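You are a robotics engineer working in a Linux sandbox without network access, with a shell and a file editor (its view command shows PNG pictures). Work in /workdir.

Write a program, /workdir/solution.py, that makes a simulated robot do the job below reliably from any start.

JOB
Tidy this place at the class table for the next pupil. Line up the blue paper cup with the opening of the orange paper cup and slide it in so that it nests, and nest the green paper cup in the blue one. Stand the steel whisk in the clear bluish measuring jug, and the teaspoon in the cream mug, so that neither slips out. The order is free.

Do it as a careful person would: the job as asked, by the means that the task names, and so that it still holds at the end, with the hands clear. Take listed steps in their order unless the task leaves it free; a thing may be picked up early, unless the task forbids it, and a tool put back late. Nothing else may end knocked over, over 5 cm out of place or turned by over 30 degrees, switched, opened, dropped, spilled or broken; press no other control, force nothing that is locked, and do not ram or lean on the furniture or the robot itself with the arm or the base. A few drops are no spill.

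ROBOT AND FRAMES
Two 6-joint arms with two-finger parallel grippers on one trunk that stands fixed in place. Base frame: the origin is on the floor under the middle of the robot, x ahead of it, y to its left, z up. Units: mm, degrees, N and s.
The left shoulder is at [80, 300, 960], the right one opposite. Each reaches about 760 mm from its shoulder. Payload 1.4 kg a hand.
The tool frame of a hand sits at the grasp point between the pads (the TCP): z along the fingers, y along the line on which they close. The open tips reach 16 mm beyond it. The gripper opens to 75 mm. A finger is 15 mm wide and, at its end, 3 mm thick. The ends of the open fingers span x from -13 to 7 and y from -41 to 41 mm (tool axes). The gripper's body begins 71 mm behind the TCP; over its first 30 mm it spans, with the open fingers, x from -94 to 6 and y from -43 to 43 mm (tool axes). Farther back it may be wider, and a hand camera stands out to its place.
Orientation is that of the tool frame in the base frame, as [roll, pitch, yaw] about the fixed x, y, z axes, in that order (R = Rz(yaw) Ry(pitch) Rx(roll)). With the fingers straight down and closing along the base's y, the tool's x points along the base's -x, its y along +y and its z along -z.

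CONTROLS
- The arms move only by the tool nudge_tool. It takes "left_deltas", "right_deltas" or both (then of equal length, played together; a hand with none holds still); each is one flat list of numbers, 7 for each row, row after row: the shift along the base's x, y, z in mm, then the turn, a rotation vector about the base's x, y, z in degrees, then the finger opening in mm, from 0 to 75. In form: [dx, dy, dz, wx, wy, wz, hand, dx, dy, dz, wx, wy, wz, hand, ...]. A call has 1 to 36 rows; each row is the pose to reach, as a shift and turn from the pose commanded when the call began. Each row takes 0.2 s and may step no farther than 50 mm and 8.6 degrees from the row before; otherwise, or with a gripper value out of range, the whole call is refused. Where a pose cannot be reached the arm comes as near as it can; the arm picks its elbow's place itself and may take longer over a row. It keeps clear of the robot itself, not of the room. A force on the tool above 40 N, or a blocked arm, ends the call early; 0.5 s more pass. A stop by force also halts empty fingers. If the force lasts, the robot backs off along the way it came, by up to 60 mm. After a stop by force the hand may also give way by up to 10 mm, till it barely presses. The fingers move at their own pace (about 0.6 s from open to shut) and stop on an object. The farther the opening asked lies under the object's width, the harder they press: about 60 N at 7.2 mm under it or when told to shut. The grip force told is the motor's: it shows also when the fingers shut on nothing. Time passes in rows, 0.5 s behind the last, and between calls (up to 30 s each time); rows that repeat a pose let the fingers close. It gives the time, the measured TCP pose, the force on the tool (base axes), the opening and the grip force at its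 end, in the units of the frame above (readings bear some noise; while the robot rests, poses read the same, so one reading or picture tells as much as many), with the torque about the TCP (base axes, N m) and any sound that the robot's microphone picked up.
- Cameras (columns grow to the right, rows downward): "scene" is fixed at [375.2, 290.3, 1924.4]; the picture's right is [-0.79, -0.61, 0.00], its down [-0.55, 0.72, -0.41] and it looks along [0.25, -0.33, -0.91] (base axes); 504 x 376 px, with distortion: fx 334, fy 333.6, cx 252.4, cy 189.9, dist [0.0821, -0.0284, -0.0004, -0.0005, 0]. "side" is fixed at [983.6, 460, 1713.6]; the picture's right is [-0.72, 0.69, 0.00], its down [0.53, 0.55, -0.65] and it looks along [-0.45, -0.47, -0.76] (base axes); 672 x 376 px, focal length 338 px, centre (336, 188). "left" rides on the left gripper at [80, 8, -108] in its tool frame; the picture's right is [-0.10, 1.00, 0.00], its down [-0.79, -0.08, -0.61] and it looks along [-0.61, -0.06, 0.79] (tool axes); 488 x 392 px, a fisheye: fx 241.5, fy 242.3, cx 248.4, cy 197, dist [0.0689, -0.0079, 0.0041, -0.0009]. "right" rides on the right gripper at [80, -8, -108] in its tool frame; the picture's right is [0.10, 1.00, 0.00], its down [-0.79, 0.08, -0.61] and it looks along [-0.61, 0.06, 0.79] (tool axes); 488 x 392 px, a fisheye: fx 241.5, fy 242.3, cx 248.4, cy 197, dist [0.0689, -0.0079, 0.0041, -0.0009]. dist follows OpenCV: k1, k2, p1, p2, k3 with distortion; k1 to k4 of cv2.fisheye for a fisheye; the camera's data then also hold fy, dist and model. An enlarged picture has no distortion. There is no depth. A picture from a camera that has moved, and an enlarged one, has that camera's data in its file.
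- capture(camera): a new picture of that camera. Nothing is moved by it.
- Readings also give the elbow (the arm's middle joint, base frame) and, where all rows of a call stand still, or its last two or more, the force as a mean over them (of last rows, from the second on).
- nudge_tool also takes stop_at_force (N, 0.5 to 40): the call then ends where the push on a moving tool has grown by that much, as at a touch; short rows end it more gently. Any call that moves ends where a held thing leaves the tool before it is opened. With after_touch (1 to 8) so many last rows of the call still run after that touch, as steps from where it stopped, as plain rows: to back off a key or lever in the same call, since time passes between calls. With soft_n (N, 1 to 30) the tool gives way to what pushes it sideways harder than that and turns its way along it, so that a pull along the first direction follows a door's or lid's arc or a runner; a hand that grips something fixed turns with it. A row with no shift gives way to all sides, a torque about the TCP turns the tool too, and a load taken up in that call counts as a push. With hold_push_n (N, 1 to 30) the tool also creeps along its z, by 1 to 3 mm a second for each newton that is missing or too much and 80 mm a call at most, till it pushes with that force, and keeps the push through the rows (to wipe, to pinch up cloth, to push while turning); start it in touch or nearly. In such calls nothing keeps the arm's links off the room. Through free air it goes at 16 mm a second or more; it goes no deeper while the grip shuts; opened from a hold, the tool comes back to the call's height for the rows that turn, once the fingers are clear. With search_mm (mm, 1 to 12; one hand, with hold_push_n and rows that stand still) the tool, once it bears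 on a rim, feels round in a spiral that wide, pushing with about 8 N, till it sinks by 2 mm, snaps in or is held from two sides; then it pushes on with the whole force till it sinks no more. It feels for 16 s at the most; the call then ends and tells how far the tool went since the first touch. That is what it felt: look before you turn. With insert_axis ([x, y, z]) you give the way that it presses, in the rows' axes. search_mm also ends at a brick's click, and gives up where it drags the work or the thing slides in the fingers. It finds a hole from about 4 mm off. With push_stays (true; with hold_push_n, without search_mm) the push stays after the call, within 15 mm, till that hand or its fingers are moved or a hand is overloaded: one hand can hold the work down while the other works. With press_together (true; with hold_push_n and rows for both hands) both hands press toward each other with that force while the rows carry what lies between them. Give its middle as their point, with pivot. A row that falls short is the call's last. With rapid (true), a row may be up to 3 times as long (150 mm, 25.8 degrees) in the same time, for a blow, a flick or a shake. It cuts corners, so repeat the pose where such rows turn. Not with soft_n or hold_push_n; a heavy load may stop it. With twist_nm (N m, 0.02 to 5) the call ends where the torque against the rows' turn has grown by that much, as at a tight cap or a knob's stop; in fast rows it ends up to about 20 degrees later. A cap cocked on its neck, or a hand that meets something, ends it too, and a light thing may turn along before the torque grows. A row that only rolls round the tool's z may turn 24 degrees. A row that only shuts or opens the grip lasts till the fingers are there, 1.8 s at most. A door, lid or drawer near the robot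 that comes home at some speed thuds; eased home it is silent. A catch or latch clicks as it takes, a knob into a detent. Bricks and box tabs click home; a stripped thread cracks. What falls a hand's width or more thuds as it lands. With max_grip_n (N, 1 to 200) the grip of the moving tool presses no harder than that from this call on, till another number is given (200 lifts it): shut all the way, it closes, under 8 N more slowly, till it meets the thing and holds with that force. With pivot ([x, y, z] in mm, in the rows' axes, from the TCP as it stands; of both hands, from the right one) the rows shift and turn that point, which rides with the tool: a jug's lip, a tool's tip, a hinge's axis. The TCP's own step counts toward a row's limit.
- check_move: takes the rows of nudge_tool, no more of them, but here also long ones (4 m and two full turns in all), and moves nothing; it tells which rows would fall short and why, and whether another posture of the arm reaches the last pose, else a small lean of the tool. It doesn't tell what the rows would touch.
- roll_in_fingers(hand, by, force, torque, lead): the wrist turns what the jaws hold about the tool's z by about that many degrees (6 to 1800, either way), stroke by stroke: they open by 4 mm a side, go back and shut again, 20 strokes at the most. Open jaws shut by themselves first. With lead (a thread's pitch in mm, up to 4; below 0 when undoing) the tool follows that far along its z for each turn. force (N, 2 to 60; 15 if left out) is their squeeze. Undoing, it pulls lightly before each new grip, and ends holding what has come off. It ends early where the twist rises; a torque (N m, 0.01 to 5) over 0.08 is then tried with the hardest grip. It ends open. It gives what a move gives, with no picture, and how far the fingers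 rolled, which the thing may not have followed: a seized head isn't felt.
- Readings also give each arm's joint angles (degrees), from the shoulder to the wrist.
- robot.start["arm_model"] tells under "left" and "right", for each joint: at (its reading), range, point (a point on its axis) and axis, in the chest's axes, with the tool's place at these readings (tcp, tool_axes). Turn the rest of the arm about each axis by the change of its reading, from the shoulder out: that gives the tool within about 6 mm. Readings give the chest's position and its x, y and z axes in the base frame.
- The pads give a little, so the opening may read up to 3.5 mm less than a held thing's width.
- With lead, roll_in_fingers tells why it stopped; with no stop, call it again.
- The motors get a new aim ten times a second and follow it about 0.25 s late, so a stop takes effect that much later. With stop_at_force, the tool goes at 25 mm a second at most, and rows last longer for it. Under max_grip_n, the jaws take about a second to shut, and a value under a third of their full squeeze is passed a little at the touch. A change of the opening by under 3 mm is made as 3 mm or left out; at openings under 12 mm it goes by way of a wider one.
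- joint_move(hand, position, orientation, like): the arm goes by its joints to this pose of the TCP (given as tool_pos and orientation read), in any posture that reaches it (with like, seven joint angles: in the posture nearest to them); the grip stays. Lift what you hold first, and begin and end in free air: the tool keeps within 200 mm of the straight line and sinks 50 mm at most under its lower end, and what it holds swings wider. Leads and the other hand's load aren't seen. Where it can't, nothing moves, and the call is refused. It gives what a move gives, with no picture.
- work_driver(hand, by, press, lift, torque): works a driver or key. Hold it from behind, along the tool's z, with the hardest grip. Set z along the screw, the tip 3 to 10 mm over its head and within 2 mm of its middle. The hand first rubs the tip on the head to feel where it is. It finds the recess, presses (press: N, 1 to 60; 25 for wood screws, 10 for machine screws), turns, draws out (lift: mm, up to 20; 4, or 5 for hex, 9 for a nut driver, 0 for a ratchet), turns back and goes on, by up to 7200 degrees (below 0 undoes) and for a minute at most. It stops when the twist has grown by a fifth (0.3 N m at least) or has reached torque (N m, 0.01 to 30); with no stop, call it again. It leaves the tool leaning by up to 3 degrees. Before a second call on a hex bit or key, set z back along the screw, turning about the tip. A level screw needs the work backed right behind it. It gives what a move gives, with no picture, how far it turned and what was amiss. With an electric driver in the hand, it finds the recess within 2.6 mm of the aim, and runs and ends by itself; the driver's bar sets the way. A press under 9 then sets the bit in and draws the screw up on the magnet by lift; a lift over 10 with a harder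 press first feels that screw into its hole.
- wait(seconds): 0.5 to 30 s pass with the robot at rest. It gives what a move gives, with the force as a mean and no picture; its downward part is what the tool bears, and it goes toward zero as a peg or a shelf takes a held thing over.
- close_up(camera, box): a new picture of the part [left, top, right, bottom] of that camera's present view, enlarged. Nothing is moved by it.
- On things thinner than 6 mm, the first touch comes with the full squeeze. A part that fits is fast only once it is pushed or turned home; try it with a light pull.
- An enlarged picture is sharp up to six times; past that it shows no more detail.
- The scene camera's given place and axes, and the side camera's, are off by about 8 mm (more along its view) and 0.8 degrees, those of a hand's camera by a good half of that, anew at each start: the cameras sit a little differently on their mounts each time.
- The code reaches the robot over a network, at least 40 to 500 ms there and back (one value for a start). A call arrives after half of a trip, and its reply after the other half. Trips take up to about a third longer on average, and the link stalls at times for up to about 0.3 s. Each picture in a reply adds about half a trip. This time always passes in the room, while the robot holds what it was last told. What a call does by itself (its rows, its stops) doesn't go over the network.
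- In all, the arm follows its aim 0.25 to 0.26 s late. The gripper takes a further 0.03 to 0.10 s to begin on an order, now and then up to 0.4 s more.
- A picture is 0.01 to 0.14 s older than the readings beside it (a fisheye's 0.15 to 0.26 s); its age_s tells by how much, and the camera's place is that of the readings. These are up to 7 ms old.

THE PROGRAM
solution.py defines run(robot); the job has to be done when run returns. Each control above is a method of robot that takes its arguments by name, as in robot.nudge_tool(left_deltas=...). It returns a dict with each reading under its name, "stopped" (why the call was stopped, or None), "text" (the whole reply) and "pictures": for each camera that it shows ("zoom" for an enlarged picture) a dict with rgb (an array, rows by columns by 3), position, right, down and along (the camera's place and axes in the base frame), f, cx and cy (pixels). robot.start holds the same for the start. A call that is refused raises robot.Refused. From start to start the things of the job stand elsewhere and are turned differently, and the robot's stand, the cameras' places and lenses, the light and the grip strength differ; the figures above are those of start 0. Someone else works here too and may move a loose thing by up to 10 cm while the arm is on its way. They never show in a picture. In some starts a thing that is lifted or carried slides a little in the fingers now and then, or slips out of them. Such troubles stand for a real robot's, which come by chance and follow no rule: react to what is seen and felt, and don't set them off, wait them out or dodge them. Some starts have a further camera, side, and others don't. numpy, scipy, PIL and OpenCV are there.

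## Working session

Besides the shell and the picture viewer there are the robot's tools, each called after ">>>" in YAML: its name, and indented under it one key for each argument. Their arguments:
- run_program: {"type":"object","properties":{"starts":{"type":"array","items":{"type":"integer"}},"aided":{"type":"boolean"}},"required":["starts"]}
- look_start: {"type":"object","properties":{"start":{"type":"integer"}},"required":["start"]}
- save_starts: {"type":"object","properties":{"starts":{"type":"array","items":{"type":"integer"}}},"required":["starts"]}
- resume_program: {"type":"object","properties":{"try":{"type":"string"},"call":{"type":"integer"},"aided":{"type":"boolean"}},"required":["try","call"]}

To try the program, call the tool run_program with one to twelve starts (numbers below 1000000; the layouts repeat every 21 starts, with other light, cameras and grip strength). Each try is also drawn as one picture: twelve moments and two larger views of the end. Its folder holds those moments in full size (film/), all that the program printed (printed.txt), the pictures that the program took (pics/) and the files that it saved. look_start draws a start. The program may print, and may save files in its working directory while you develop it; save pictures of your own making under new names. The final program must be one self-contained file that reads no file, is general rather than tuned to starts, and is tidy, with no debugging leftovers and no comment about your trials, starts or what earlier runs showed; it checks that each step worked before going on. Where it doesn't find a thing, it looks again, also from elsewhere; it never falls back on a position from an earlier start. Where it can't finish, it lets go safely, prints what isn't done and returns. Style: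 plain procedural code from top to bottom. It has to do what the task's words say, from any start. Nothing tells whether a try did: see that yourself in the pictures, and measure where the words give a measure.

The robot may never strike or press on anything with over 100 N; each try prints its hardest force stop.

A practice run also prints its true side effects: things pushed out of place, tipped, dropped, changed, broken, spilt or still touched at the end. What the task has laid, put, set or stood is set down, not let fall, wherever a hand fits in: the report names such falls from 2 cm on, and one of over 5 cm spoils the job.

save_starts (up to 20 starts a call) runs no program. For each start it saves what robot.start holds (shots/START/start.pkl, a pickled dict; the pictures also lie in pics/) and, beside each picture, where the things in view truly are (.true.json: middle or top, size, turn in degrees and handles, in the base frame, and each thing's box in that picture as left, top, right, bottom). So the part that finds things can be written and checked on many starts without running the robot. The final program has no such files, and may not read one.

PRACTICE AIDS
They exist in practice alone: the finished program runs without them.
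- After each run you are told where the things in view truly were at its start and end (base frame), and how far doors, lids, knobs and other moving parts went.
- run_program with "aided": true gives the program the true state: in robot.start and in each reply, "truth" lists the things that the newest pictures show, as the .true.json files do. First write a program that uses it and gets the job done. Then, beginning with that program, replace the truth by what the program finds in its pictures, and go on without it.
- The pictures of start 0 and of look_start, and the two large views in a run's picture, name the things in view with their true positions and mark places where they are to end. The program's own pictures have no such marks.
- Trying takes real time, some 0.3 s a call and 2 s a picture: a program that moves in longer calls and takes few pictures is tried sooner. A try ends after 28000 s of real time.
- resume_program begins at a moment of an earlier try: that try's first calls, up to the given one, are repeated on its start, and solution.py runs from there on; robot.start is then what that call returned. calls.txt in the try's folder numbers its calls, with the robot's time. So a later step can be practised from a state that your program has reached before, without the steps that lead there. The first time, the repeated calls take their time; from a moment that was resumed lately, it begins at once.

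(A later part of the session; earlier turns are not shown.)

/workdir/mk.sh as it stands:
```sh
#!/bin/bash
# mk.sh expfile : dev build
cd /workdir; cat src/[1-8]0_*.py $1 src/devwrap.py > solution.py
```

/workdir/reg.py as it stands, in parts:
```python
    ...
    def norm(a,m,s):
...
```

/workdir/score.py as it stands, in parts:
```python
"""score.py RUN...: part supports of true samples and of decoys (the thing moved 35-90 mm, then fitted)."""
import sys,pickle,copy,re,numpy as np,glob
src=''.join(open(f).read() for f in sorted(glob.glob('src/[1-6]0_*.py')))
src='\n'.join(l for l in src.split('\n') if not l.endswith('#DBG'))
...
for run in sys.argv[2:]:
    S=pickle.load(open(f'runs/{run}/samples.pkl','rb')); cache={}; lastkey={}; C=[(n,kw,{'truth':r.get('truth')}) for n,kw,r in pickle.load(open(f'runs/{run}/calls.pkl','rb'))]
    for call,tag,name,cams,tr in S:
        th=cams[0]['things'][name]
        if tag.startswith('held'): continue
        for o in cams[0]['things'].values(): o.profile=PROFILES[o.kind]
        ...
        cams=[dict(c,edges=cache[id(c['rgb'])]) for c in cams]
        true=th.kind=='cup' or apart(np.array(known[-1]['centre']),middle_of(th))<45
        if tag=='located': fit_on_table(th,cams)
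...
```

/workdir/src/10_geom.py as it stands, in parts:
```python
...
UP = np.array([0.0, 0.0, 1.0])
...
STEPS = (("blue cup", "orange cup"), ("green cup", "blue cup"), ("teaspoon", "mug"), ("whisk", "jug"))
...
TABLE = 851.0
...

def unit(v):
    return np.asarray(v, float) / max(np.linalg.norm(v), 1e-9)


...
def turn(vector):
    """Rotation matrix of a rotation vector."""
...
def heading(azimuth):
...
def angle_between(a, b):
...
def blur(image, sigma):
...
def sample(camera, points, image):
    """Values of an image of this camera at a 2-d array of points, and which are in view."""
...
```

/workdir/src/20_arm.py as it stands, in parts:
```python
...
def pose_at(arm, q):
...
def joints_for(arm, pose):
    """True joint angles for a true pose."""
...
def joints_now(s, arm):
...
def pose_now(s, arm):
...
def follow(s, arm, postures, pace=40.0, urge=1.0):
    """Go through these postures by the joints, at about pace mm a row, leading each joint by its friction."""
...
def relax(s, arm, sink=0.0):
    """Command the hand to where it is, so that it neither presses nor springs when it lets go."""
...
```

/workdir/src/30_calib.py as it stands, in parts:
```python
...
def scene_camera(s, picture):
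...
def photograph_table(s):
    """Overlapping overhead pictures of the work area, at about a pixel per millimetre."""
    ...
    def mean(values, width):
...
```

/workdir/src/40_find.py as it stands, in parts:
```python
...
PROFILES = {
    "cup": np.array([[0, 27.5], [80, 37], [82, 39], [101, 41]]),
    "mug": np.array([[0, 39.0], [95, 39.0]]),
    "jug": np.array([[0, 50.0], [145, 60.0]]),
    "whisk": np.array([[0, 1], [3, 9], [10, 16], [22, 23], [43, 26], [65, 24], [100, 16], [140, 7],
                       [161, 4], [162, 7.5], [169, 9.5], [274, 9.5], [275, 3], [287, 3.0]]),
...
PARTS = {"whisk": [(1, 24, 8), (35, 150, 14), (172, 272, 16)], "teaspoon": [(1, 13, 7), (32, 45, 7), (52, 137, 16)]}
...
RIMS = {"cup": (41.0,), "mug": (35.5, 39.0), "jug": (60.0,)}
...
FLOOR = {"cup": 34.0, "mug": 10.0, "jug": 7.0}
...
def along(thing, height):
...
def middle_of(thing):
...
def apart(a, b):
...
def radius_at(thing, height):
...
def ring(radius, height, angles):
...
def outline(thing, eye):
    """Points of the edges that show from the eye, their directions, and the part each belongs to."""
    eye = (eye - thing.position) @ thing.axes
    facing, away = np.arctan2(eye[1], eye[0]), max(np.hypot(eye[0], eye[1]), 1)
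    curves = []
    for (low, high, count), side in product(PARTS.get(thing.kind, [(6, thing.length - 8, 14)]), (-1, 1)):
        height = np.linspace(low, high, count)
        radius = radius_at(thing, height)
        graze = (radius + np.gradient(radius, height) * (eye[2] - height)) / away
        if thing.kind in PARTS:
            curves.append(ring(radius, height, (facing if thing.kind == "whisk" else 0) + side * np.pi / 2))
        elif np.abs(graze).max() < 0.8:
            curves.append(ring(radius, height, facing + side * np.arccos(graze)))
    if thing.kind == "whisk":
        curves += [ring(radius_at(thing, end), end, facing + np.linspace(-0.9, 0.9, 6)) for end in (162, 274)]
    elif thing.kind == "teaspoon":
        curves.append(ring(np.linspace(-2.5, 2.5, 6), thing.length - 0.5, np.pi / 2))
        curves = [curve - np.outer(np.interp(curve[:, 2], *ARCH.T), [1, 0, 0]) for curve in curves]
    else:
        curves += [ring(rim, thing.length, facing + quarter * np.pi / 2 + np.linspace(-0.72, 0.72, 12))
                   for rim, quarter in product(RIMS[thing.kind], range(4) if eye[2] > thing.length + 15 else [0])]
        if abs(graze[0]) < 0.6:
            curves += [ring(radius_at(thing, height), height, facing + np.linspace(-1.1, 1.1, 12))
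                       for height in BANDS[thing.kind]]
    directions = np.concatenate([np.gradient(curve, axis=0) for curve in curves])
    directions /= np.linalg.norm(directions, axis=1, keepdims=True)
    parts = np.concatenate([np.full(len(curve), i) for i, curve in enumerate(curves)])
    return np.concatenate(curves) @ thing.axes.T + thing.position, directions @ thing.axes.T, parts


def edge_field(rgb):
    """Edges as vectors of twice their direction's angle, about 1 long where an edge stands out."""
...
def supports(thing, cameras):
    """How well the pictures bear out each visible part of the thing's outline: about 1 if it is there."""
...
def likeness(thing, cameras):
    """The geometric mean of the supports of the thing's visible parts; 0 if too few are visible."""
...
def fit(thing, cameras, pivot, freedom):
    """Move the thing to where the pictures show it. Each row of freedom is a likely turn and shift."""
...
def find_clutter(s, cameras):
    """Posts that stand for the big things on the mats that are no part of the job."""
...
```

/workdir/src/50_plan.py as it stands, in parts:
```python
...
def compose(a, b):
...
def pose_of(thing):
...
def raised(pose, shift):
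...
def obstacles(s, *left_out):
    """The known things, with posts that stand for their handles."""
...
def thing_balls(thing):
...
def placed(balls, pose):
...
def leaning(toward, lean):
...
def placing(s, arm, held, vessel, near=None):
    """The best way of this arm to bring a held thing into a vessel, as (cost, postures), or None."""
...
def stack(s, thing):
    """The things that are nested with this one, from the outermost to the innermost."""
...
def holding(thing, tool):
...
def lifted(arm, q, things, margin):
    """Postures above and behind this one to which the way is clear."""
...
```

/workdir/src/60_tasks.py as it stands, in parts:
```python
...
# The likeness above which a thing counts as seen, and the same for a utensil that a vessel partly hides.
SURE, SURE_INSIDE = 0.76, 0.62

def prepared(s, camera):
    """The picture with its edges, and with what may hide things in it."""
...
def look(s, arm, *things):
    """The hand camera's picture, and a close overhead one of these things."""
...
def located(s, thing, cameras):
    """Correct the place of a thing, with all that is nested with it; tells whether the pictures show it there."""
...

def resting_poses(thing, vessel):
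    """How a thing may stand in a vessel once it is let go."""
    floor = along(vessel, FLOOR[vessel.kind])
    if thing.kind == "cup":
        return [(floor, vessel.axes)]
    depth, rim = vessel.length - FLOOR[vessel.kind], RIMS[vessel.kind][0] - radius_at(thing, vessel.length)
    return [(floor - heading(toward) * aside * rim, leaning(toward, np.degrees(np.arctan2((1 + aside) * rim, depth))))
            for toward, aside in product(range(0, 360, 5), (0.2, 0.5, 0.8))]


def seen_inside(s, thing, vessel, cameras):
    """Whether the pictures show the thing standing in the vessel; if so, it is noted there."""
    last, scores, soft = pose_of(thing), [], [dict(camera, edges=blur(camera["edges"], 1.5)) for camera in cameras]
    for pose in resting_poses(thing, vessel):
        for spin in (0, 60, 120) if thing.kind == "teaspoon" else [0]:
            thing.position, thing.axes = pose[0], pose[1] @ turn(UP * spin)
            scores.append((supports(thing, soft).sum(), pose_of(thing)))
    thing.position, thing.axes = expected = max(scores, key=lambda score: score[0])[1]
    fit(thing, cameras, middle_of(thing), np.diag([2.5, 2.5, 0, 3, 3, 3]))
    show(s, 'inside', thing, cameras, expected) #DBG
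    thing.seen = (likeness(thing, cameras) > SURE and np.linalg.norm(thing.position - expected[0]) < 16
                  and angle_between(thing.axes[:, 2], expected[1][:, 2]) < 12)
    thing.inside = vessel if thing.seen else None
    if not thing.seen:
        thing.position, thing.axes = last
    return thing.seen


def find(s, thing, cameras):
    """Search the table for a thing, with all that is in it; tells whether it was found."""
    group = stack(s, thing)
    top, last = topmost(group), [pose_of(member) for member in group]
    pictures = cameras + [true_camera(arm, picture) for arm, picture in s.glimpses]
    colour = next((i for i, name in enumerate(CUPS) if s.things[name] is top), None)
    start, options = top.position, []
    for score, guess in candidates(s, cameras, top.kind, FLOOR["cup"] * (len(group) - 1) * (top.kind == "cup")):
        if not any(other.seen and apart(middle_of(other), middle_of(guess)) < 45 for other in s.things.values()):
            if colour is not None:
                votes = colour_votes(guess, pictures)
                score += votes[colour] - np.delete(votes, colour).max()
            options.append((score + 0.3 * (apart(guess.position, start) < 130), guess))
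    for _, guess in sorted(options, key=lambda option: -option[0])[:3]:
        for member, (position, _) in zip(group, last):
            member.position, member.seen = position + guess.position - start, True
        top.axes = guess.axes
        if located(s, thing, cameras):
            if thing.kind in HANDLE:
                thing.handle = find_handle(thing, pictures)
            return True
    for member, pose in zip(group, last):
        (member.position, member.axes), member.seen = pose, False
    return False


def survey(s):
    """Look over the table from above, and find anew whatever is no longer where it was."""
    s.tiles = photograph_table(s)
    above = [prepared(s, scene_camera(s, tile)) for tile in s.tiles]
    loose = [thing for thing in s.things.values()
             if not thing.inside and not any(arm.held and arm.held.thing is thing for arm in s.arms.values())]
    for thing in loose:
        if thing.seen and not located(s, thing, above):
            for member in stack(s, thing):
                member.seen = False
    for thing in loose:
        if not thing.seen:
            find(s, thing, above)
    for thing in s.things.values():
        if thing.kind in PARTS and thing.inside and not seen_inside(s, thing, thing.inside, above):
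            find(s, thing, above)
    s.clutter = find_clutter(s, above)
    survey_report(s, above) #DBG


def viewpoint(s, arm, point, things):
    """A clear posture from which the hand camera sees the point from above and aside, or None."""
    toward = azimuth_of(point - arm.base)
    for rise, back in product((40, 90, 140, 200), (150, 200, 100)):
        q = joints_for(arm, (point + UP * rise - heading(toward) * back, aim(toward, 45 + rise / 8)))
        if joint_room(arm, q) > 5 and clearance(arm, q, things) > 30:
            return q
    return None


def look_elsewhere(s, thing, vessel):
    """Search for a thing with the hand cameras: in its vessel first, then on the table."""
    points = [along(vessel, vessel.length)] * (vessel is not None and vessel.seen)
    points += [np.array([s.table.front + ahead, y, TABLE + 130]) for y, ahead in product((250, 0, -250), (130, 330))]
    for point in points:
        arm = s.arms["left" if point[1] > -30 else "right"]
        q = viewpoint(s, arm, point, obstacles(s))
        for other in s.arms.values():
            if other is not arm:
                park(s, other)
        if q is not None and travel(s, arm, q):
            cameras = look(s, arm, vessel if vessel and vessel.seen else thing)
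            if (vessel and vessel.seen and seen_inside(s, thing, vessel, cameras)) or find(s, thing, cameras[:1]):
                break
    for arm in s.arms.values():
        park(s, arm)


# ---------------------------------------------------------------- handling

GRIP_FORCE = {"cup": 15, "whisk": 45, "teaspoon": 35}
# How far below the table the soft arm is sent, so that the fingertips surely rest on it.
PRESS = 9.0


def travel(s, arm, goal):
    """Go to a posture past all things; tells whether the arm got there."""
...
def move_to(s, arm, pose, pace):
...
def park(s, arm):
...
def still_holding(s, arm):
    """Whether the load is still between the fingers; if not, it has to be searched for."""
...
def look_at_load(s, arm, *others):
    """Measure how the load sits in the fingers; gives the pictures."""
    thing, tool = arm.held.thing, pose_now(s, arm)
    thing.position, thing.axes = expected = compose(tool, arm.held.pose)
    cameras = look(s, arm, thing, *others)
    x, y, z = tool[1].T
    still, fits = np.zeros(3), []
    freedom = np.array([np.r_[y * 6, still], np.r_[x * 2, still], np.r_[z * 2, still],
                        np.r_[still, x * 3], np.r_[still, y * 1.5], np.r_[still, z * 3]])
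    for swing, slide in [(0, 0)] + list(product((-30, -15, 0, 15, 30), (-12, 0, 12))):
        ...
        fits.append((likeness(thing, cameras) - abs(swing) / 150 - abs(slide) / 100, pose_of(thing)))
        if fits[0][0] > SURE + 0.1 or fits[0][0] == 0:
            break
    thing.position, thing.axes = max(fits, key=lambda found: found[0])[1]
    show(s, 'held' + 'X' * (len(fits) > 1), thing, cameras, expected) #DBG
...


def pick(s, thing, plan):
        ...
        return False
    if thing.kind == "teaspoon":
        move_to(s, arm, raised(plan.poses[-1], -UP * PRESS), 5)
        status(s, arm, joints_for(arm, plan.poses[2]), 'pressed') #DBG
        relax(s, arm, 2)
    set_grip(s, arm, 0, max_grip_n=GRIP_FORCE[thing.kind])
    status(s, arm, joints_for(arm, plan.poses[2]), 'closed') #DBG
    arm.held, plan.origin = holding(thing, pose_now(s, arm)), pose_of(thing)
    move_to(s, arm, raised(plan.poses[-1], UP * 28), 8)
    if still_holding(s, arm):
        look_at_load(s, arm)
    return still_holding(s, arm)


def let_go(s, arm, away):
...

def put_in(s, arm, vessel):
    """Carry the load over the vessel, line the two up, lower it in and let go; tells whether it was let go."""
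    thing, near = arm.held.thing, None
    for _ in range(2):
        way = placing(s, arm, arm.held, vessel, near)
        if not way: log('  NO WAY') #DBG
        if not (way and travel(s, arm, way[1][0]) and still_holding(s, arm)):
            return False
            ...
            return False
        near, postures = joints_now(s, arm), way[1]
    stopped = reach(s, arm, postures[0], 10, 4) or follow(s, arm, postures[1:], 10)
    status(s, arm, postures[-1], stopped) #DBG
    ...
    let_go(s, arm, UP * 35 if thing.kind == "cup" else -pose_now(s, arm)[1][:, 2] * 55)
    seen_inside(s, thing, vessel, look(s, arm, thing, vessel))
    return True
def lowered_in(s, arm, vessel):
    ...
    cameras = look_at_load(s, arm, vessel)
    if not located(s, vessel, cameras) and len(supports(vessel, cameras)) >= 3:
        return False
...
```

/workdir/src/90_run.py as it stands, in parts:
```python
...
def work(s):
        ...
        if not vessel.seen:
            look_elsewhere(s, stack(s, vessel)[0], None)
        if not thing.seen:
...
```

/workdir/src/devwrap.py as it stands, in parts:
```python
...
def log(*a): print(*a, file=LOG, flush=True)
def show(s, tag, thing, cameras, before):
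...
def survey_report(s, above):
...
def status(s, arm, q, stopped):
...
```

```bash
cd /workdir; export OMP_NUM_THREADS=1; python3 - <<'E'
s=open('src/60_tasks.py').read()
a=s.index('def resting_poses'); b=s.index('def find(s, thing')
s=s[:a]+'''def resting_poses(thing, vessel):
    """How a thing may stand in a vessel once it is let go."""
    floor = along(vessel, FLOOR[vessel.kind])
    if thing.kind == "cup":
        return [(floor, vessel.axes)]
    depth, rim = vessel.length - FLOOR[vessel.kind], RIMS[vessel.kind][0] - radius_at(thing, vessel.length)
    return [(floor - heading(toward) * aside * rim,
             leaning(toward, np.degrees(np.arctan2((1 + aside) * rim, depth))) @ turn(UP * spin))
            for toward, aside, spin in product(range(0, 360, 6), (0.2, 0.5, 0.85), range(0, 360, 90))
            if thing.kind == "teaspoon" or not spin]


def seen_inside(s, thing, cameras):
    """Whether the pictures show the thing standing in the vessel it was brought to; if so, it is noted there."""
    vessel, last = thing.bound_for, pose_of(thing)
    if not (vessel and vessel.seen):
        return False
    cameras = [camera for camera in cameras if sample(camera, along(vessel, vessel.length)[None, None], camera["rgb"])[1].all()]
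    soft, guesses, fits = [dict(camera, edges=blur(camera["edges"], 1.5)) for camera in cameras], [], []
    for thing.position, thing.axes in resting_poses(thing, vessel):
        guesses.append((supports(thing, soft).sum(), pose_of(thing)))
    for _, guess in sorted(guesses, key=first_of)[-4:]:
        thing.position, thing.axes = guess
        fit(thing, cameras, middle_of(thing), np.diag([2.5, 2.5, 0, 3, 3, 3]))
        near = np.linalg.norm(thing.position - guess[0]) < 16 and angle_between(thing.axes[:, 2], guess[1][:, 2]) < 12
        fits.append((likeness(thing, cameras) * near, pose_of(thing)))
    score, (thing.position, thing.axes) = max(fits, key=first_of)
    show(s, 'inside', thing, cameras, guess) #DBG
    if score > (SURE if thing.kind == "cup" else SURE_INSIDE):
        thing.seen, thing.inside = True, vessel
    else:
        thing.position, thing.axes = last
    return thing.seen


'''+s[b:]
a=s.index('def survey(s)'); b=s.index('def viewpoint')
s=s[:a]+'''def loose_things(s):
    held = [arm.held.thing for arm in s.arms.values() if arm.held]
    return [thing for thing in s.things.values() if not thing.inside and not any(thing is other for other in held)]


def survey(s):
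    """Look over the table from above, and find anew whatever is no longer where it was."""
    above = [prepared(s, scene_camera(s, tile)) for tile in photograph_table(s)]
    for thing in loose_things(s):
        if thing.kind == "cup" and not thing.seen:
            seen_inside(s, thing, above)
    for thing in loose_things(s):
        if thing.seen and not located(s, thing, above):
            for member in stack(s, thing):
                member.seen = False
    for thing in loose_things(s):
        if not thing.seen and not find(s, thing, above):
            seen_inside(s, thing, above)
    s.clutter = find_clutter(s, above)
    survey_report(s, above) #DBG


'''+s[b:]
a=s.index('def look_elsewhere'); b=s.index('# ---------------------------------------------------------------- handling')
s=s[:a]+'''def look_elsewhere(s, thing):
    """Search for a thing with the hand cameras: in the vessel it was brought to, then on the table."""
    vessel = thing.bound_for
    points = [along(vessel, vessel.length)] if vessel else []
    points += [np.array([s.table.front + ahead, y, TABLE + 130]) for y, ahead in product((250, 0, -250), (130, 330))]
    for point in points:
        arm = s.arms["left" if point[1] > -30 else "right"]
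        q = viewpoint(s, arm, point, obstacles(s))
        for other in s.arms.values():
            if other is not arm:
                park(s, other)
        if q is not None and travel(s, arm, q):
            cameras = look(s, arm, vessel or thing)
            if find(s, thing, cameras[:1]) or seen_inside(s, thing, cameras):
                break
    for arm in s.arms.values():
        park(s, arm)


'''+s[b:]
s=s.replace('''# How far below the table the soft arm is sent, so that the fingertips surely rest on it.
PRESS = 9.0
''','''# After a missed grip of the teaspoon, the soft arm is sent this much lower, till the fingertips rest on the table.
PRESS = 8.0
''')
s=s.replace('''    if thing.kind == "teaspoon":
        move_to(s, arm, raised(plan.poses[-1], -UP * PRESS), 5)
        status(s, arm, joints_for(arm, plan.poses[2]), 'pressed') #DBG
        relax(s, arm, 2)
''','''    if thing.kind == "teaspoon" and thing.misses:
        move_to(s, arm, raised(plan.poses[-1], -UP * PRESS), 5)
        status(s, arm, joints_for(arm, plan.poses[2]), 'pressed') #DBG
''')
s=s.replace('''    arm.held, plan.origin = holding(thing, pose_now(s, arm)), pose_of(thing)
    move_to(s, arm, raised(plan.poses[-1], UP * 28), 8)
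    if still_holding(s, arm):
        look_at_load(s, arm)
''','''    arm.held, plan.origin = holding(thing, pose_now(s, arm)), pose_of(thing)
    move_to(s, arm, raised(plan.poses[-1], UP * 28), 8)
    if still_holding(s, arm):
        look_at_load(s, arm)
    else:
        thing.misses += 1
''')
s=s.replace("if fits[0][0] > SURE + 0.1 or","if fits[0][0] > SURE + 0.08 or").replace("max(fits, key=lambda found: found[0])[1]","max(fits, key=first_of)[1]")
s=s.replace('''    thing, near = arm.held.thing, None
    for _ in range(2):''','''    thing, near = arm.held.thing, None
    lift_over(s, arm, along(vessel, vessel.length)[2])
    for _ in range(2):''')
s=s.replace('''        near, postures = joints_now(s, arm), way[1]
''','''        near, postures, thing.bound_for = joints_now(s, arm), way[1], vessel
''')
s=s.replace("    seen_inside(s, thing, vessel, look(s, arm, thing, vessel))","    seen_inside(s, thing, look(s, arm, thing, vessel))")
s=s.replace('''def put_in(s, arm, vessel):''','''def lift_over(s, arm, height):
    """Raise the load till it hangs clear above this height, if the arm can."""
    thing = arm.held.thing
    for q in lifted(arm, joints_now(s, arm), obstacles(s, thing), 6):
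        load = placed(thing_balls(thing), compose(pose_at(arm, q), arm.held.pose))
        if (load[:, 2] - load[:, 3]).min() > height + 10:
            follow(s, arm, [q], 28)
            return


def put_in(s, arm, vessel):''')
s=s.replace('''        if not way: log('  NO WAY') #DBG
        if not (way and travel''','''        if not way: log('  NO WAY') #DBG
        if not (way and travel''')
s=s.replace("        way = placing(s, arm, arm.held, vessel, near)\n","        way = still_holding(s, arm) and placing(s, arm, arm.held, vessel, near)\n")
s=s.replace("len(supports(vessel, cameras)) >= 3","len(supports(vessel, cameras)) >= 4")
open('src/60_tasks.py','w').write(s)
s=open('src/10_geom.py').read()
s=s.replace('''def unit(v):''','''def first_of(items):
    return items[0]


def unit(v):''')
open('src/10_geom.py','w').write(s)
s=open('src/90_run.py').read()
s=s.replace("look_elsewhere(s, stack(s, vessel)[0], None)","look_elsewhere(s, stack(s, vessel)[0])").replace("look_elsewhere(s, thing, vessel)","look_elsewhere(s, thing)")
open('src/90_run.py','w').write(s)
s=open('src/devwrap.py').read()
s=s.replace("""    return s
_run""","""    for t in s.things.values(): t.__dict__.setdefault('bound_for', None); t.__dict__.setdefault('misses', 0); t.profile = PROFILES[t.kind]
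    return s
_run""")
open('src/devwrap.py','w').write(s)
E
cat > tinside.py <<'E'
import sys,pickle,glob,copy,numpy as np,time
src=''.join(open(f).read() for f in sorted(glob.glob('src/[1-6]0_*.py')))
exec('\n'.join(l for l in src.split('\n') if not l.endswith('#DBG')).replace("    if score > (SURE if","    print('   score %.2f'%score,supports(thing,cameras).round(1),middle_of(thing).round())\n    if score > (SURE if"))
for run in sys.argv[1:]:
    S=pickle.load(open(f'runs/{run}/samples.pkl','rb')); done=set()
    for call,tag,name,cams,tr in S:
        T=cams[0]['things']
        if tag=='inside' and name in PARTS: key=(name,len(cams)>2); jobs=[name]
        elif tag=='located' and name=='jug' and 'empty%d'%(len(cams)>2) not in done and all(t.seen for t in T.values()): key='empty%d'%(len(cams)>2); jobs=['whisk','teaspoon']
        else: continue
        if key in done: continue
        done.add(key)
        cams=[dict(c,edges=edge_field(c['rgb'])) for c in cams]
        for n in jobs:
            th=T[n]; th.profile=PROFILES[th.kind]; th.bound_for=T[dict(STEPS)[n]]; th.seen=False; t0=time.time()
            print(run,call,key,n,tr); seen_inside(None,th,cams); print('   %.1fs'%(time.time()-t0))
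E
python3 tinside.py 017_start1 017_start5 | paste - - - | cut -c1-220
```

```text
017_start1 102 empty1 whisk T[11  5  0] z924 t0/0	   score 0.42 [0.1 0.1 0.2 0.9 1.4 0.4 1.  0.6 0.  0.1 0.2 1.  1.5 0.3 1.  0.6] [ 697. -259.  988.]	   1.2s
017_start1 102 empty1 teaspoon T[11  5  0] z924 t0/0	   score 0.53 [0.3 0.1 0.8 1.1 1.5] [ 692. -129.  920.]	   1.5s
017_start1 242 ('teaspoon', False) teaspoon T[14 10  1] z921 t67/36	   score 1.12 [1.  1.5 1.1 0.8 1.3 1.3 1.1] [ 721. -127.  917.]	   3.0s
017_start1 254 ('teaspoon', True) teaspoon T[31 13  0] z921 t67/33	   score 0.80 [1.5 1.3 1.5 1.3 0.1 0.3 1.5] [ 708. -120.  924.]	   1.5s
017_start5 81 empty1 whisk T[11 -4  0] z924 t0/0	   score 0.43 [-0.   0.3  1.2  0.2  0.3  0.8  0.7  0.7] [ 675. -300.  989.]	   0.6s
017_start5 81 empty1 teaspoon T[11 -4  0] z924 t0/0	   score 0.56 [0.1 0.1 1.5 0.8 0.6 1.1 1.5] [742. -86. 923.]	   1.5s
017_start5 282 ('teaspoon', False) teaspoon T[11 -4 -2] z924 t77/22	   score 0.88 [0.8 1.2 1.  0.3 1.5 1.  0.9 0.8] [ 760. -123.  925.]	   2.9s
017_start5 291 ('teaspoon', True) teaspoon T[11 -4 -1] z924 t77/22	   score 0.91 [1.2 1.  0.4 1.5 0.9 0.8 0.9] [ 760. -123.  926.]	   1.5s
017_start5 313 empty0 whisk T[11 -4  0] z924 t0/0	   score 0.56 [ 1.4  0.3  0.5  0.7  0.5 -0.   0.9  1.2] [ 696. -366.  976.]	   0.6s
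017_start5 313 empty0 teaspoon T[11 -4  0] z924 t0/0	   score 0.00 [] [ 752. -114.  918.]	   0.0s
017_start5 328 ('whisk', False) whisk T[ 13  -5 -13] z974 t126/31	   score 0.65 [ 0.7  1.1  1.3  1.3  1.2  0.2  0.2  0.7  1.   0.7  1.3  1.1 -0.2  0.4] [ 672. -306.  986.]	   1.2s
017_start5 336 ('whisk', True) whisk T[13  3 -1] z974 t126/35	   score 0.67 [ 0.4  0.2  1.3  0.9  1.5  1.4 -0.   1.5] [ 676. -306.  984.]	   0.6s
```

```bash
cd /workdir; export OMP_NUM_THREADS=1; python3 - <<'E'
s=open('src/40_find.py').read()
s=s.replace("""        if thing.kind in PARTS:
            curves.append(ring(radius, height, (facing if thing.kind == "whisk" else 0) + side * np.pi / 2))
        elif np.abs(graze).max() < 0.8:
            curves.append(ring(radius, height, facing + side * np.arccos(graze)))
""","""        if thing.kind == "teaspoon":
            curves.append(ring(radius, height, side * np.pi / 2))
        elif np.abs(graze).mean() < 0.75:
            curves.append(ring(radius, height, facing + side * np.arccos(np.clip(graze, -0.9, 0.9))))
""")
open('src/40_find.py','w').write(s)
s=open('score.py').read()
s=s.replace("true=th.kind=='cup' or apart(np.array(known[-1]['centre']),middle_of(th))<45","true=bool(th.kind=='cup' or apart(np.array(known[-1]['centre']),middle_of(th))<45 and abs(known[-1]['centre'][2]-middle_of(th)[2])<30)")
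s=s.replace("if tag.startswith('held'): continue","if tag.startswith('held') or th.kind not in PARTS: continue")
open('score.py','w').write(s)
E
(python3 score.py v/s1.pkl 017_start1 & python3 score.py v/s5.pkl 017_start5; wait); python3 score_show.py v/s1.pkl v/s5.pkl;python3 tinside.py 017_start1 017_start5 | paste - - - | grep whisk | cut -c1-220; ./mk.sh src/90_run.py
```

```text
whisk look true 6 [0.87 0.96 0.98 0.99 1.01 1.03] med 0.98
whisk look inside 1 [0.8] med 0.80
whisk look decoy 12 [0.51 0.46 0.43 0.42 0.42 0.39 0.37] med 0.38
whisk look false 2 [0.57 0.5 ] med 0.54
whisk survey true 4 [1.02 1.04 1.05 1.06] med 1.05
whisk survey inside 1 [0.62] med 0.62
whisk survey decoy 8 [0.58 0.57 0.51 0.5  0.46 0.44 0.31] med 0.48
whisk survey false 10 [0.69 0.68 0.66 0.58 0.58 0.48 0.48] med 0.53
teaspoon look true 8 [0.97 1.02 1.04 1.1  1.11 1.11 1.15] med 1.10
teaspoon look inside 2 [0.88 1.01] med 0.95
teaspoon look decoy 16 [0.67 0.63 0.58 0.43 0.4  0.37 0.35] med 0.34
teaspoon survey true 6 [0.88 0.89 1.07 1.12 1.21 1.22] med 1.10
teaspoon survey inside 5 [0.82 0.83 0.85 0.85 0.91] med 0.85
teaspoon survey decoy 12 [0.48 0.46 0.46 0.4  0.36 0.33 0.29] med 0.31
teaspoon survey false 3 [0.93 0.93 0.69] med 0.93
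017_start1 102 empty1 whisk T[11  5  0] z924 t0/0	   score 0.45 [0.1 0.9 1.4 0.4 0.2 0.6 0.1 0.9 1.4 0.4 0.2 0.6] [ 691. -258.  987.]	   1.0s
017_start5 81 empty1 whisk T[11 -4  0] z924 t0/0	   score 0.55 [1.2 0.6 0.5 0.3 0.4 0.4 1. ] [ 679. -354.  974.]	   0.5s
017_start5 313 empty0 whisk T[11 -4  0] z924 t0/0	   score 0.53 [ 1.4  0.5  0.5  0.6  0.4 -0.1  0.5  1.3] [ 697. -365.  975.]	   0.5s
017_start5 328 ('whisk', False) whisk T[ 13  -5 -13] z974 t126/31	   score 0.78 [ 0.7  0.6  1.5 -0.   0.8  1.1  0.6  1.5  1.4  0.5  1.4] [ 679. -306.  982.]	   1.1s
017_start5 336 ('whisk', True) whisk T[13  3 -1] z974 t126/35	   score 1.01 [1.  0.7 1.5 1.4 0.5 1.5] [ 680. -308.  977.]	   0.6s
```

```bash
cd /workdir; sed -i 's/SURE, SURE_INSIDE = 0.76, 0.62/SURE, SURE_INSIDE = 0.76, 0.67/' src/60_tasks.py; ./mk.sh src/90_run.py
```

```text
(no output)
```

>>> run_program:
  starts: [2,4,8,9,12,19]
  aided: true

```text
start 2: the program ran to its end; ended at 319 s after 255 calls; force stops 0; side effects: none; picture: runs/020_start2/film.png
truly, at the start (base frame, mm): paper cup middle [430.0, 211.0, 902.0], turned -174.0 degrees; paper cup middle [712.0, 145.0, 902.0], turned 153.0 degrees; paper cup middle [609.0, 290.0, 902.0], turned 110.0 degrees; whisk middle [526.0, -254.0, 877.0], turned 85.0 degrees; measuring jug middle [702.0, -199.0, 924.0], turned -144.0 degrees; teaspoon middle [463.0, -5.0, 858.0], turned 33.0 degrees; mug middle [742.0, -26.0, 899.0], turned -95.0 degrees; baking mat middle [655.0, -155.0, 851.0], its own corners [[405.0, 185.0, 851.0], [405.0, -495.0, 851.0], [905.0, -495.0, 851.0], [905.0, 185.0, 851.0]], 100% lying open; baking mat middle [650.0, 553.0, 851.0], its own corners [[400.0, 898.0, 851.0], [400.0, 208.0, 851.0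], [900.0, 208.0, 851.0], [900.0, 898.0, 851.0]], 100% lying open; lidded tub middle [660.0, 540.0, 884.0], turned -164.0 degrees; lidded tub lid middle [660.0, 540.0, 916.0], turned -164.0 degrees; sealed glove box middle [470.0, -330.0, 512.0], turned -85.0 degrees
truly, at the end (base frame, mm): paper cup middle [708.0, 148.0, 935.0], turned -175.0 degrees; paper cup middle [709.0, 148.0, 902.0], turned 154.0 degrees; paper cup middle [608.0, 291.0, 902.0], turned 108.0 degrees; whisk middle [682.0, -167.0, 977.0], turned -40.0 degrees; measuring jug middle [701.0, -198.0, 924.0], turned -143.0 degrees; teaspoon middle [721.0, 6.0, 925.0], turned -31.0 degrees; mug middle [742.0, -26.0, 899.0], turned -95.0 degrees
Done: the cups are nested, the teaspoon stands in the mug and the whisk in the jug.

start 4: the program ran to its end; ended at 409 s after 271 calls; force stops 0; side effects: none; picture: runs/020_start4/film.png
truly, at the start (base frame, mm): paper cup middle [549.0, 49.0, 902.0], turned -180.0 degrees; paper cup middle [652.0, -50.0, 902.0], turned 175.0 degrees; paper cup middle [700.0, 100.0, 902.0], turned 180.0 degrees; whisk middle [550.0, -320.0, 877.0], turned -89.0 degrees; measuring jug middle [705.0, -351.0, 924.0], turned -179.0 degrees; teaspoon middle [551.0, -131.0, 858.0], turned -180.0 degrees; mug middle [702.0, -180.0, 899.0], turned 180.0 degrees; baking mat middle [705.0, -305.0, 851.0], its own corners [[455.0, 35.0, 851.0], [455.0, -645.0, 851.0], [955.0, -645.0, 851.0], [955.0, 35.0, 851.0]], 100% lying open; baking mat middle [700.0, 403.0, 851.0], its own corners [[450.0, 748.0, 851.0], [450.0, 58.0, 851.0], [950.0, 58.0, 851.0], [950.0, 748.0, 851.0]], 100% lying open; lidded tub middle [710.0, 390.0, 884.0],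 turned -164.0 degrees; lidded tub lid middle [710.0, 390.0, 916.0], turned -164.0 degrees; sealed glove box middle [520.0, -480.0, 512.0], turned -85.0 degrees
truly, at the end (base frame, mm): paper cup middle [689.0, -49.0, 935.0], turned -113.0 degrees; paper cup middle [689.0, -49.0, 902.0], turned -149.0 degrees; paper cup middle [689.0, -49.0, 969.0], turned -142.0 degrees; whisk middle [711.0, -314.0, 980.0], turned -83.0 degrees; measuring jug middle [707.0, -349.0, 924.0], turned -177.0 degrees; teaspoon middle [735.0, -182.0, 919.0], turned 179.0 degrees; mug middle [702.0, -180.0, 899.0], turned 179.0 degrees
Done: the cups are nested, the teaspoon stands in the mug and the whisk in the jug.

start 8: the program ran to its end; ended at 451 s after 267 calls; force stops 0; side effects: none; picture: runs/020_start8/film.png
truly, at the start (base frame, mm): paper cup middle [442.0, 292.0, 901.0], turned 178.0 degrees; paper cup middle [684.0, 149.0, 902.0], turned 0.0 degrees; paper cup middle [648.0, 346.0, 902.0], turned 77.0 degrees; whisk middle [468.0, -193.0, 877.0], turned -98.0 degrees; measuring jug middle [788.0, -177.0, 924.0], turned 51.0 degrees; teaspoon middle [506.0, 43.0, 858.0], turned 137.0 degrees; mug middle [741.0, 23.0, 899.0], turned 156.0 degrees; lidded tub middle [710.0, 590.0, 884.0], turned -164.0 degrees; lidded tub lid middle [710.0, 590.0, 916.0], turned -164.0 degrees; baking mat middle [705.0, -105.0, 851.0], its own corners [[455.0, 235.0, 851.0], [455.0, -445.0, 851.0], [955.0, -445.0, 851.0], [955.0, 235.0, 851.0]], 100% lying open; baking mat middle [700.0, 603.0, 851.0], its own corners [[450.0, 948.0, 851.0], [450.0, 258.0, 851.0], [950.0, 258.0, 851.0], [950.0, 948.0, 851.0]], 100% lying open; sealed glove box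 middle [520.0, -280.0, 512.0], turned -85.0 degrees
truly, at the end (base frame, mm): paper cup middle [684.0, 150.0, 934.0], turned 146.0 degrees; paper cup middle [684.0, 150.0, 900.0], turned -6.0 degrees; paper cup middle [684.0, 150.0, 970.0], turned 62.0 degrees; whisk middle [770.0, -225.0, 978.0], turned 84.0 degrees; measuring jug middle [788.0, -177.0, 924.0], turned 51.0 degrees; teaspoon middle [735.0, 13.0, 923.0], turned 11.0 degrees; mug middle [741.0, 23.0, 899.0], turned 156.0 degrees
Done: the cups are nested, the teaspoon stands in the mug and the whisk in the jug.

start 9: the program ran to its end; ended at 381 s after 242 calls; force stops 0; side effects: none; picture: runs/020_start9/film.png
truly, at the start (base frame, mm): paper cup middle [397.0, 231.0, 901.0], turned -85.0 degrees; paper cup middle [622.0, 102.0, 902.0], turned 65.0 degrees; paper cup middle [740.0, 249.0, 902.0], turned 9.0 degrees; whisk middle [422.0, -147.0, 877.0], turned -55.0 degrees; measuring jug middle [701.0, -197.0, 924.0], turned 99.0 degrees; teaspoon middle [458.0, 107.0, 858.0], turned -160.0 degrees; mug middle [668.0, -28.0, 899.0], turned 165.0 degrees; lidded tub middle [660.0, 540.0, 884.0], turned -164.0 degrees; lidded tub lid middle [660.0, 540.0, 916.0], turned -164.0 degrees; baking mat middle [655.0, -155.0, 851.0], its own corners [[405.0, 185.0, 851.0], [405.0, -495.0, 851.0], [905.0, -495.0, 851.0], [905.0, 185.0, 851.0]], 100% lying open; baking mat middle [650.0, 553.0, 851.0], its own corners [[400.0, 898.0, 851.0], [400.0, 208.0, 851.0], [900.0, 208.0, 851.0], [900.0, 898.0, 851.0]], 100% lying open
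truly, at the end (base frame, mm): paper cup middle [577.0, 89.0, 934.0], turned -114.0 degrees; paper cup middle [577.0, 89.0, 900.0], turned 58.0 degrees; paper cup middle [577.0, 89.0, 968.0], turned -2.0 degrees; whisk middle [672.0, -190.0, 978.0], turned -37.0 degrees; measuring jug middle [700.0, -197.0, 924.0], turned 99.0 degrees; teaspoon middle [702.0, -46.0, 922.0], turned 144.0 degrees; mug middle [668.0, -28.0, 899.0], turned 165.0 degrees
Done: the cups are nested, the teaspoon stands in the mug and the whisk in the jug.

start 12: the program ran to its end; ended at 733 s after 448 calls; force stops 0; side effects: none; picture: runs/020_start12/film.png
truly, at the start (base frame, mm): paper cup middle [477.0, 339.0, 902.0], turned 105.0 degrees; paper cup middle [602.0, 100.0, 902.0], turned 179.0 degrees; paper cup middle [668.0, 339.0, 902.0], turned -23.0 degrees; whisk middle [434.0, -221.0, 877.0], turned 49.0 degrees; measuring jug middle [720.0, -200.0, 924.0], turned 145.0 degrees; teaspoon middle [429.0, 24.0, 858.0], turned -156.0 degrees; mug middle [737.0, 76.0, 899.0], turned -26.0 degrees; baking mat middle [655.0, -155.0, 851.0], its own corners [[405.0, 185.0, 851.0], [405.0, -495.0, 851.0], [905.0, -495.0, 851.0], [905.0, 185.0, 851.0]], 100% lying open; sealed glove box middle [470.0, -330.0, 512.0], turned -85.0 degrees; lidded tub middle [660.0, 540.0, 884.0], turned -164.0 degrees; baking mat middle [650.0, 553.0, 851.0], its own corners [[400.0, 898.0, 851.0], [400.0, 208.0, 851.0], [900.0, 208.0, 851.0], [900.0, 898.0, 851.0]], 100% lying open; lidded tub lid middle [660.0, 540.0, 916.0], turned -164.0 degrees
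truly, at the end (base frame, mm): paper cup middle [644.0, 68.0, 935.0], turned 91.0 degrees; paper cup middle [644.0, 68.0, 900.0], turned 173.0 degrees; paper cup middle [644.0, 68.0, 972.0], turned -32.0 degrees; whisk middle [701.0, -185.0, 976.0], turned -41.0 degrees; measuring jug middle [720.0, -199.0, 924.0], turned 146.0 degrees; teaspoon middle [719.0, 109.0, 925.0], turned -78.0 degrees; mug middle [737.0, 76.0, 899.0], turned -25.0 degrees
Not done: the teaspoon is not seen in the mug.

start 19: the program ran to its end; ended at 673 s after 472 calls; force stops 0; side effects: none; picture: runs/020_start19/film.png
truly, at the start (base frame, mm): paper cup middle [394.0, 266.0, 901.0], turned 96.0 degrees; paper cup middle [520.0, 101.0, 902.0], turned 102.0 degrees; paper cup middle [764.0, 251.0, 902.0], turned -77.0 degrees; whisk middle [479.0, -259.0, 877.0], turned -92.0 degrees; measuring jug middle [712.0, -282.0, 924.0], turned -122.0 degrees; teaspoon middle [557.0, -66.0, 858.0], turned -89.0 degrees; mug middle [776.0, -25.0, 899.0], turned -42.0 degrees; lidded tub middle [660.0, 540.0, 884.0], turned -164.0 degrees; lidded tub lid middle [660.0, 540.0, 916.0], turned -164.0 degrees; baking mat middle [650.0, 553.0, 851.0], its own corners [[400.0, 898.0, 851.0], [400.0, 208.0, 851.0], [900.0, 208.0, 851.0], [900.0, 898.0, 851.0]], 100% lying open; baking mat middle [655.0, -155.0, 851.0], its own corners [[405.0, 185.0, 851.0], [405.0, -495.0, 851.0], [905.0, -494.0, 851.0], [905.0, 185.0, 851.0]], 100% lying open
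truly, at the end (base frame, mm): paper cup middle [476.0, 103.0, 934.0], turned 59.0 degrees; paper cup middle [476.0, 103.0, 900.0], turned 88.0 degrees; paper cup middle [476.0, 104.0, 968.0], turned -129.0 degrees; whisk middle [716.0, -307.0, 979.0], turned 83.0 degrees; measuring jug middle [715.0, -284.0, 924.0], turned -127.0 degrees; teaspoon middle [734.0, -21.0, 927.0], turned 24.0 degrees; mug middle [776.0, -25.0, 899.0], turned -41.0 degrees
Not done: the teaspoon is not seen in the mug.
```

```bash
cd /workdir; python3 moves.py 020_start{2,4,8,9,12,19} | grep -v spit | cut -c1-200 | head -20; cat > lg.sh <<'E'
#!/bin/bash
# lg.sh RUN [pattern-to-drop]: compact log
grep -v '^    ~.*located' runs/$1/log.txt | sed -E 's/\[[-0-9. ]*\] \[[-0-9. ]*\] T/T/; s/\[[-0-9. ]*\] \[[-0-9. ]*\] *$//; s/ +/ /g; s/\[ /[/g; s/ \]/]/g; s/clutter .*//' | cut -c1-150
E
chmod +x lg.sh; ./lg.sh 020_start2 | head -50
```

```text
kept state2.pkl after call 49
SURVEY c58 unseen [] 
PLAN cup 1.6 left None
 [1] c62 located cup mv [0.2 -0.9 0.] 0.0d L1.21 T[-5 -1 0] z902 t0/0
 c64 t102 err [-0.6 -0.7 -1.] 0.2 F [1. -0.4 -2.8] w 39.9 0.1 
 [2] c67 located cup mv [-0.2 0.2 0.] 0.0d L1.19 T[-5 -1 0] z902 t0/0
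 c69 t106 err [-1. -0.1 0.6] 0.1 F [0.9 0.3 -2.9] w 39.9 0.0 
 c70 t109 err [0.3 -0.8 3.6] 0.6 F [0.2 1.7 -0.1] w 8.1 18.1 closed
 [3] c74 held cup mv [11.6 -1. 2.6] 4.9d L1.12 T[-5 -3 -2] z926 t4/4
 [4] c79 held cup mv [1.7 -1.8 1.1] 1.3d L1.01 T[-7 -2 0] z1020 t5/6
 [5] c79 located cup mv [-0.4 0.6 0.] 0.0d L1.31 T[-5 -4 0] z902 t0/0
 c82 t123 err [-0.9 -1. -1.3] 0.1 F [5.7 -1.1 2.8] w 7.2 12.7 
 [6] c85 held cup mv [-0.3 1.6 -1.6] 2.2d L1.24 T[-6 -2 1] z945 t2/2
 [7] c85 located cup mv [-2.4 2.8 0.] 0.0d L1.25 T[-4 -3 0] z901 t0/0
 lowered [0.4 -0.2 42.1]
 [8] c91 inside cup mv [0.2 -0.9 -4.2] 2.0d L1.20 T[-4 -2 3] z934 t0/2
ROUND ('blue cup', 'orange cup') 6 c 93
SURVEY c102 unseen [] 
PLAN cup 3.0 left None
 [9] c106 located cup mv [0.4 -0.1 0.] 0.0d L1.27 T[-5 -1 0] z902 t0/0
 c108 t146 err [-0.1 -0.8 -1.] 0.3 F [-0.2 -2. -1.3] w 40.2 0.0 
 [10] c111 located cup mv [-0.8 1.6 0.] 0.0d L1.32 T[-5 -3 0] z902 t0/0
 c112 t149 err [-1.1 -0.4 -0.7] 0.3 F [0.3 -1.8 1.] w 40.2 0.2 
 c113 t152 err [-0.2 -0.6 0.] 0.5 F [-0.2 -0.8 1.1] w 8.4 19.4 closed
 [11] c117 held cup mv [9.4 -3.4 0.5] 5.8d L1.15 T[-6 -3 -1] z926 t5/5
 [12] c123 held cup mv [0.5 1.6 0.] 1.1d L1.11 T[-4 0 1] z1054 t9/11
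 [13] c123 located cup mv [0.6 -2. -0.] 0.0d L1.17 T[-5 0 3] z934 t0/2
 NO WAY
SURVEY c134 unseen [] 
 NO WAY
 c138 t179 err [1.6 -0.6 0.8] 0.5 F [-0.4 -0.2 2.2] w 7.8 15.5 down
ROUND ('green cup', 'blue cup') 6 c 142
 ~ c151 inside cup mv [-1.2 -1.1 -1.7] 5.5d L1.44 T[-4 4 -30] z934 t0/7
SURVEY c151 unseen [] 
PLAN teaspoon 3.6 left None
 [14] c156 located teaspoon mv [-1. -0.2 -0.] 0.5d L1.10 T[-3 0 0] z858 t9/94
 c158 t216 err [-1.1 -0.3 1.6] 0.4 F [-1.1 1.8 -1.] w 27.6 0.0 
 [15] c161 located teaspoon mv [1.2 0.6 -0.] 0.2d L1.14 T[-4 -1 0] z858 t9/94
 c162 t219 err [0.3 0.4 -0.9] 0.0 F [-1.3 -0.5 1.8] w 27.6 0.0 
 c163 t221 err [0.7 0.5 -3.5] 0.2 F [0.4 -0.7 0.7] w 6.3 36.5 closed
 [16] c167 held teaspoon mv [1.1 0.2 0.7] 0.9d L1.11 T[-4 -1 -2] z885 t8/94
 [17] c174 held teaspoon mv [1.5 -0.7 -0.3] 1.5d L1.03 T[-6 -2 3] z1034 t103/9
 [18] c174 located mug mv [1.6 -0.2 0.] 0.0d L1.17 T[-6 -1 0] z899 t0/0
 c178 t243 err [-1.4 0. -3.6] 0.5 F [-2.8 0.7 1.9] w 6.3 37.0 
 [19] c181 held teaspoon mv [-0.7 -0.3 1.] 3.9d L0.95 T[-4 -4 2] z943 t100/11
 [20] c181 located mug mv [1.5 1.1 0.] 0.0d L1.20 T[-8 -2 0] z899 t0/0
 lowered [-5.4 0.7 20.9]
 [21] c187 inside teaspoon mv [-0.3 -0.6 -0.1] 2.1d L0.57 T[-42 18 7] z925 t109/36
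ROUND ('teaspoon', 'mug') 6 c 190
SURVEY c199 unseen [] 
```

```bash
cd /workdir; cat > track.py <<'E'
"""track.py RUN...: where the orange cup (and mug, jug) moved, by call (aided runs)"""
import pickle,numpy as np,sys
for run in sys.argv[1:]:
    C=pickle.load(open(f'runs/{run}/calls.pkl','rb')); T=C[0][2]['truth']
    cups=[t for t in T if t['name']=='paper cup']
    for name,t0 in [('orange',cups[1])]+[(t['name'],t) for t in T if t['name'] in('mug','measuring jug')]:
        last=np.array(t0['centre']); out=[]
        for i,(n,kw,r) in enumerate(C):
            c=[t for t in r.get('truth') or [] if t['name']==t0['name'] and t['centre'][2]<t0['centre'][2]+12 and np.linalg.norm(t['centre']-last)<105]
            if c:
                t=min(c,key=lambda t:np.linalg.norm(t['centre']-last)); d=t['centre']-last
                if np.linalg.norm(d[:2])>3.5 and (name!='orange' or np.linalg.norm(d)<60): out.append(f"{i}:({d[0]:.0f},{d[1]:.0f}){'t%d'%t['tilt'] if t['tilt']>1 else ''}"); last=np.array(t['centre'])
        if out: print(run,name,' '.join(out))
E
python3 track.py 020_start{2,4,8,9,12,19}; for r in 4 9 12 19; do echo == $r; grep -E 'PLAN|ROUND|LOST|NO ' runs/020_start$r/log.txt | cut -c1-90 | paste -sd' ' | sed "s/ROUND (\('[a-z ]*', '[a-z ]*'\))/R/g; s/array//g; s/  */ /g"; done
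```

```text
020_start2 orange 82:(-2,4)
020_start4 orange 133:(3,-2) 190:(4,3) 191:(2,3) 235:(4,2) 237:(5,0) 240:(4,0) 256:(4,-1) 258:(4,-1) 261:(5,-1)
020_start9 orange 158:(-6,-3) 177:(-4,-3) 178:(-8,1) 182:(-3,-2) 204:(-7,-3) 205:(-5,-1) 221:(-7,-2) 226:(-5,0)
020_start12 orange 153:(6,4) 161:(4,-1) 162:(4,0) 182:(5,-5) 187:(8,-5) 192:(4,-2) 196:(7,-6) 257:(2,-3) 290:(0,-4) 314:(2,-3) 336:(0,-5)
020_start19 orange 310:(-12,2) 311:(-6,1) 314:(-4,0) 315:(-4,0) 317:(-4,1) 319:(4,1) 320:(6,0) 322:(12,0) 342:(5,2) 343:(5,1) 346:(4,0) 350:(5,1) 352:(-7,-1) 373:(-10,0) 374:(-6,1) 375:(-4,0) 378:(-6,0) 396:(-5,-3) 429:(-6,-1) 445:(-4,0) 451:(-5,-1)
020_start19 measuring jug 446:(3,-2)
== 4
PLAN cup 0.7 right None R 6 c 95 PLAN cup 2.7 left None R 6 c 139 PLAN teaspoon 5.6 right ('1.0 right', ([ 485.4, -173.4, 872.1])) R 6 c 170 PLAN teaspoon 1.6 right None R 5 c 215 PLAN whisk 1.2 right None R 6 c 262
== 9
PLAN cup 0.0 left None R 6 c 93 PLAN cup 0.7 left None R 6 c 138 PLAN teaspoon 2.4 left None R 6 c 184 PLAN whisk 0.0 right None R 6 c 233
== 12
PLAN cup 0.0 left None R 6 c 91 PLAN cup 0.0 left None R 6 c 133 PLAN teaspoon 5.8 left ('0.7 left', ([426. , 255.6, 872. ])) R 6 c 163 PLAN teaspoon 3.5 left None LOST load 186 stopped in row 4 (left hand): the held thing left the tool; the commanded NO WAY R 5 c 187 PLAN teaspoon 3.1 left None LOST load 210 stopped in row 4 (left hand): the held thing left the tool; the commanded NO WAY R 4 c 211 PLAN teaspoon 4.4 left ('0.0 left', ([426., 320., 871.])) R 3 c 240 PLAN whisk None ('0.0 right', ([ 426. , -311.3, 873.5])) R 6 c 270 PLAN whisk 0.0 right None LOST load 294 stopped in row 5 (right hand): the held thing left the tool; the commanded NO WAY R 5 c 296 PLAN whisk 0.4 right None R 4 c 343 PLAN teaspoon 2.8 left None LOST load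 367 stopped in row 7 (left hand): the held thing left the tool; the commanded NO WAY R 2 c 368 PLAN teaspoon 4.7 left ('0.3 left', ([426. , 317.9, 871.7])) R 1 c 397 PLAN teaspoon 2.4 left None R 0 c 440
== 19
PLAN cup 0.0 right None R 6 c 91 PLAN cup 1.1 left None R 6 c 144 PLAN cup 1.1 left None R 5 c 197 PLAN cup 1.1 left None R 4 c 250 PLAN cup 0.0 left None R 3 c 291 PLAN teaspoon None ('2.3 right', ([428.6, -50.1, 872.9])) R 6 c 323 PLAN teaspoon 6.7 right ('1.3 right', ([414. , 7.6, 872.9])) R 5 c 354 PLAN teaspoon 2.7 right None R 4 c 402 PLAN teaspoon None None R 1 c 410 PLAN whisk 1.1 right None R 6 c 456 PLAN teaspoon None None R -2 c 464
```

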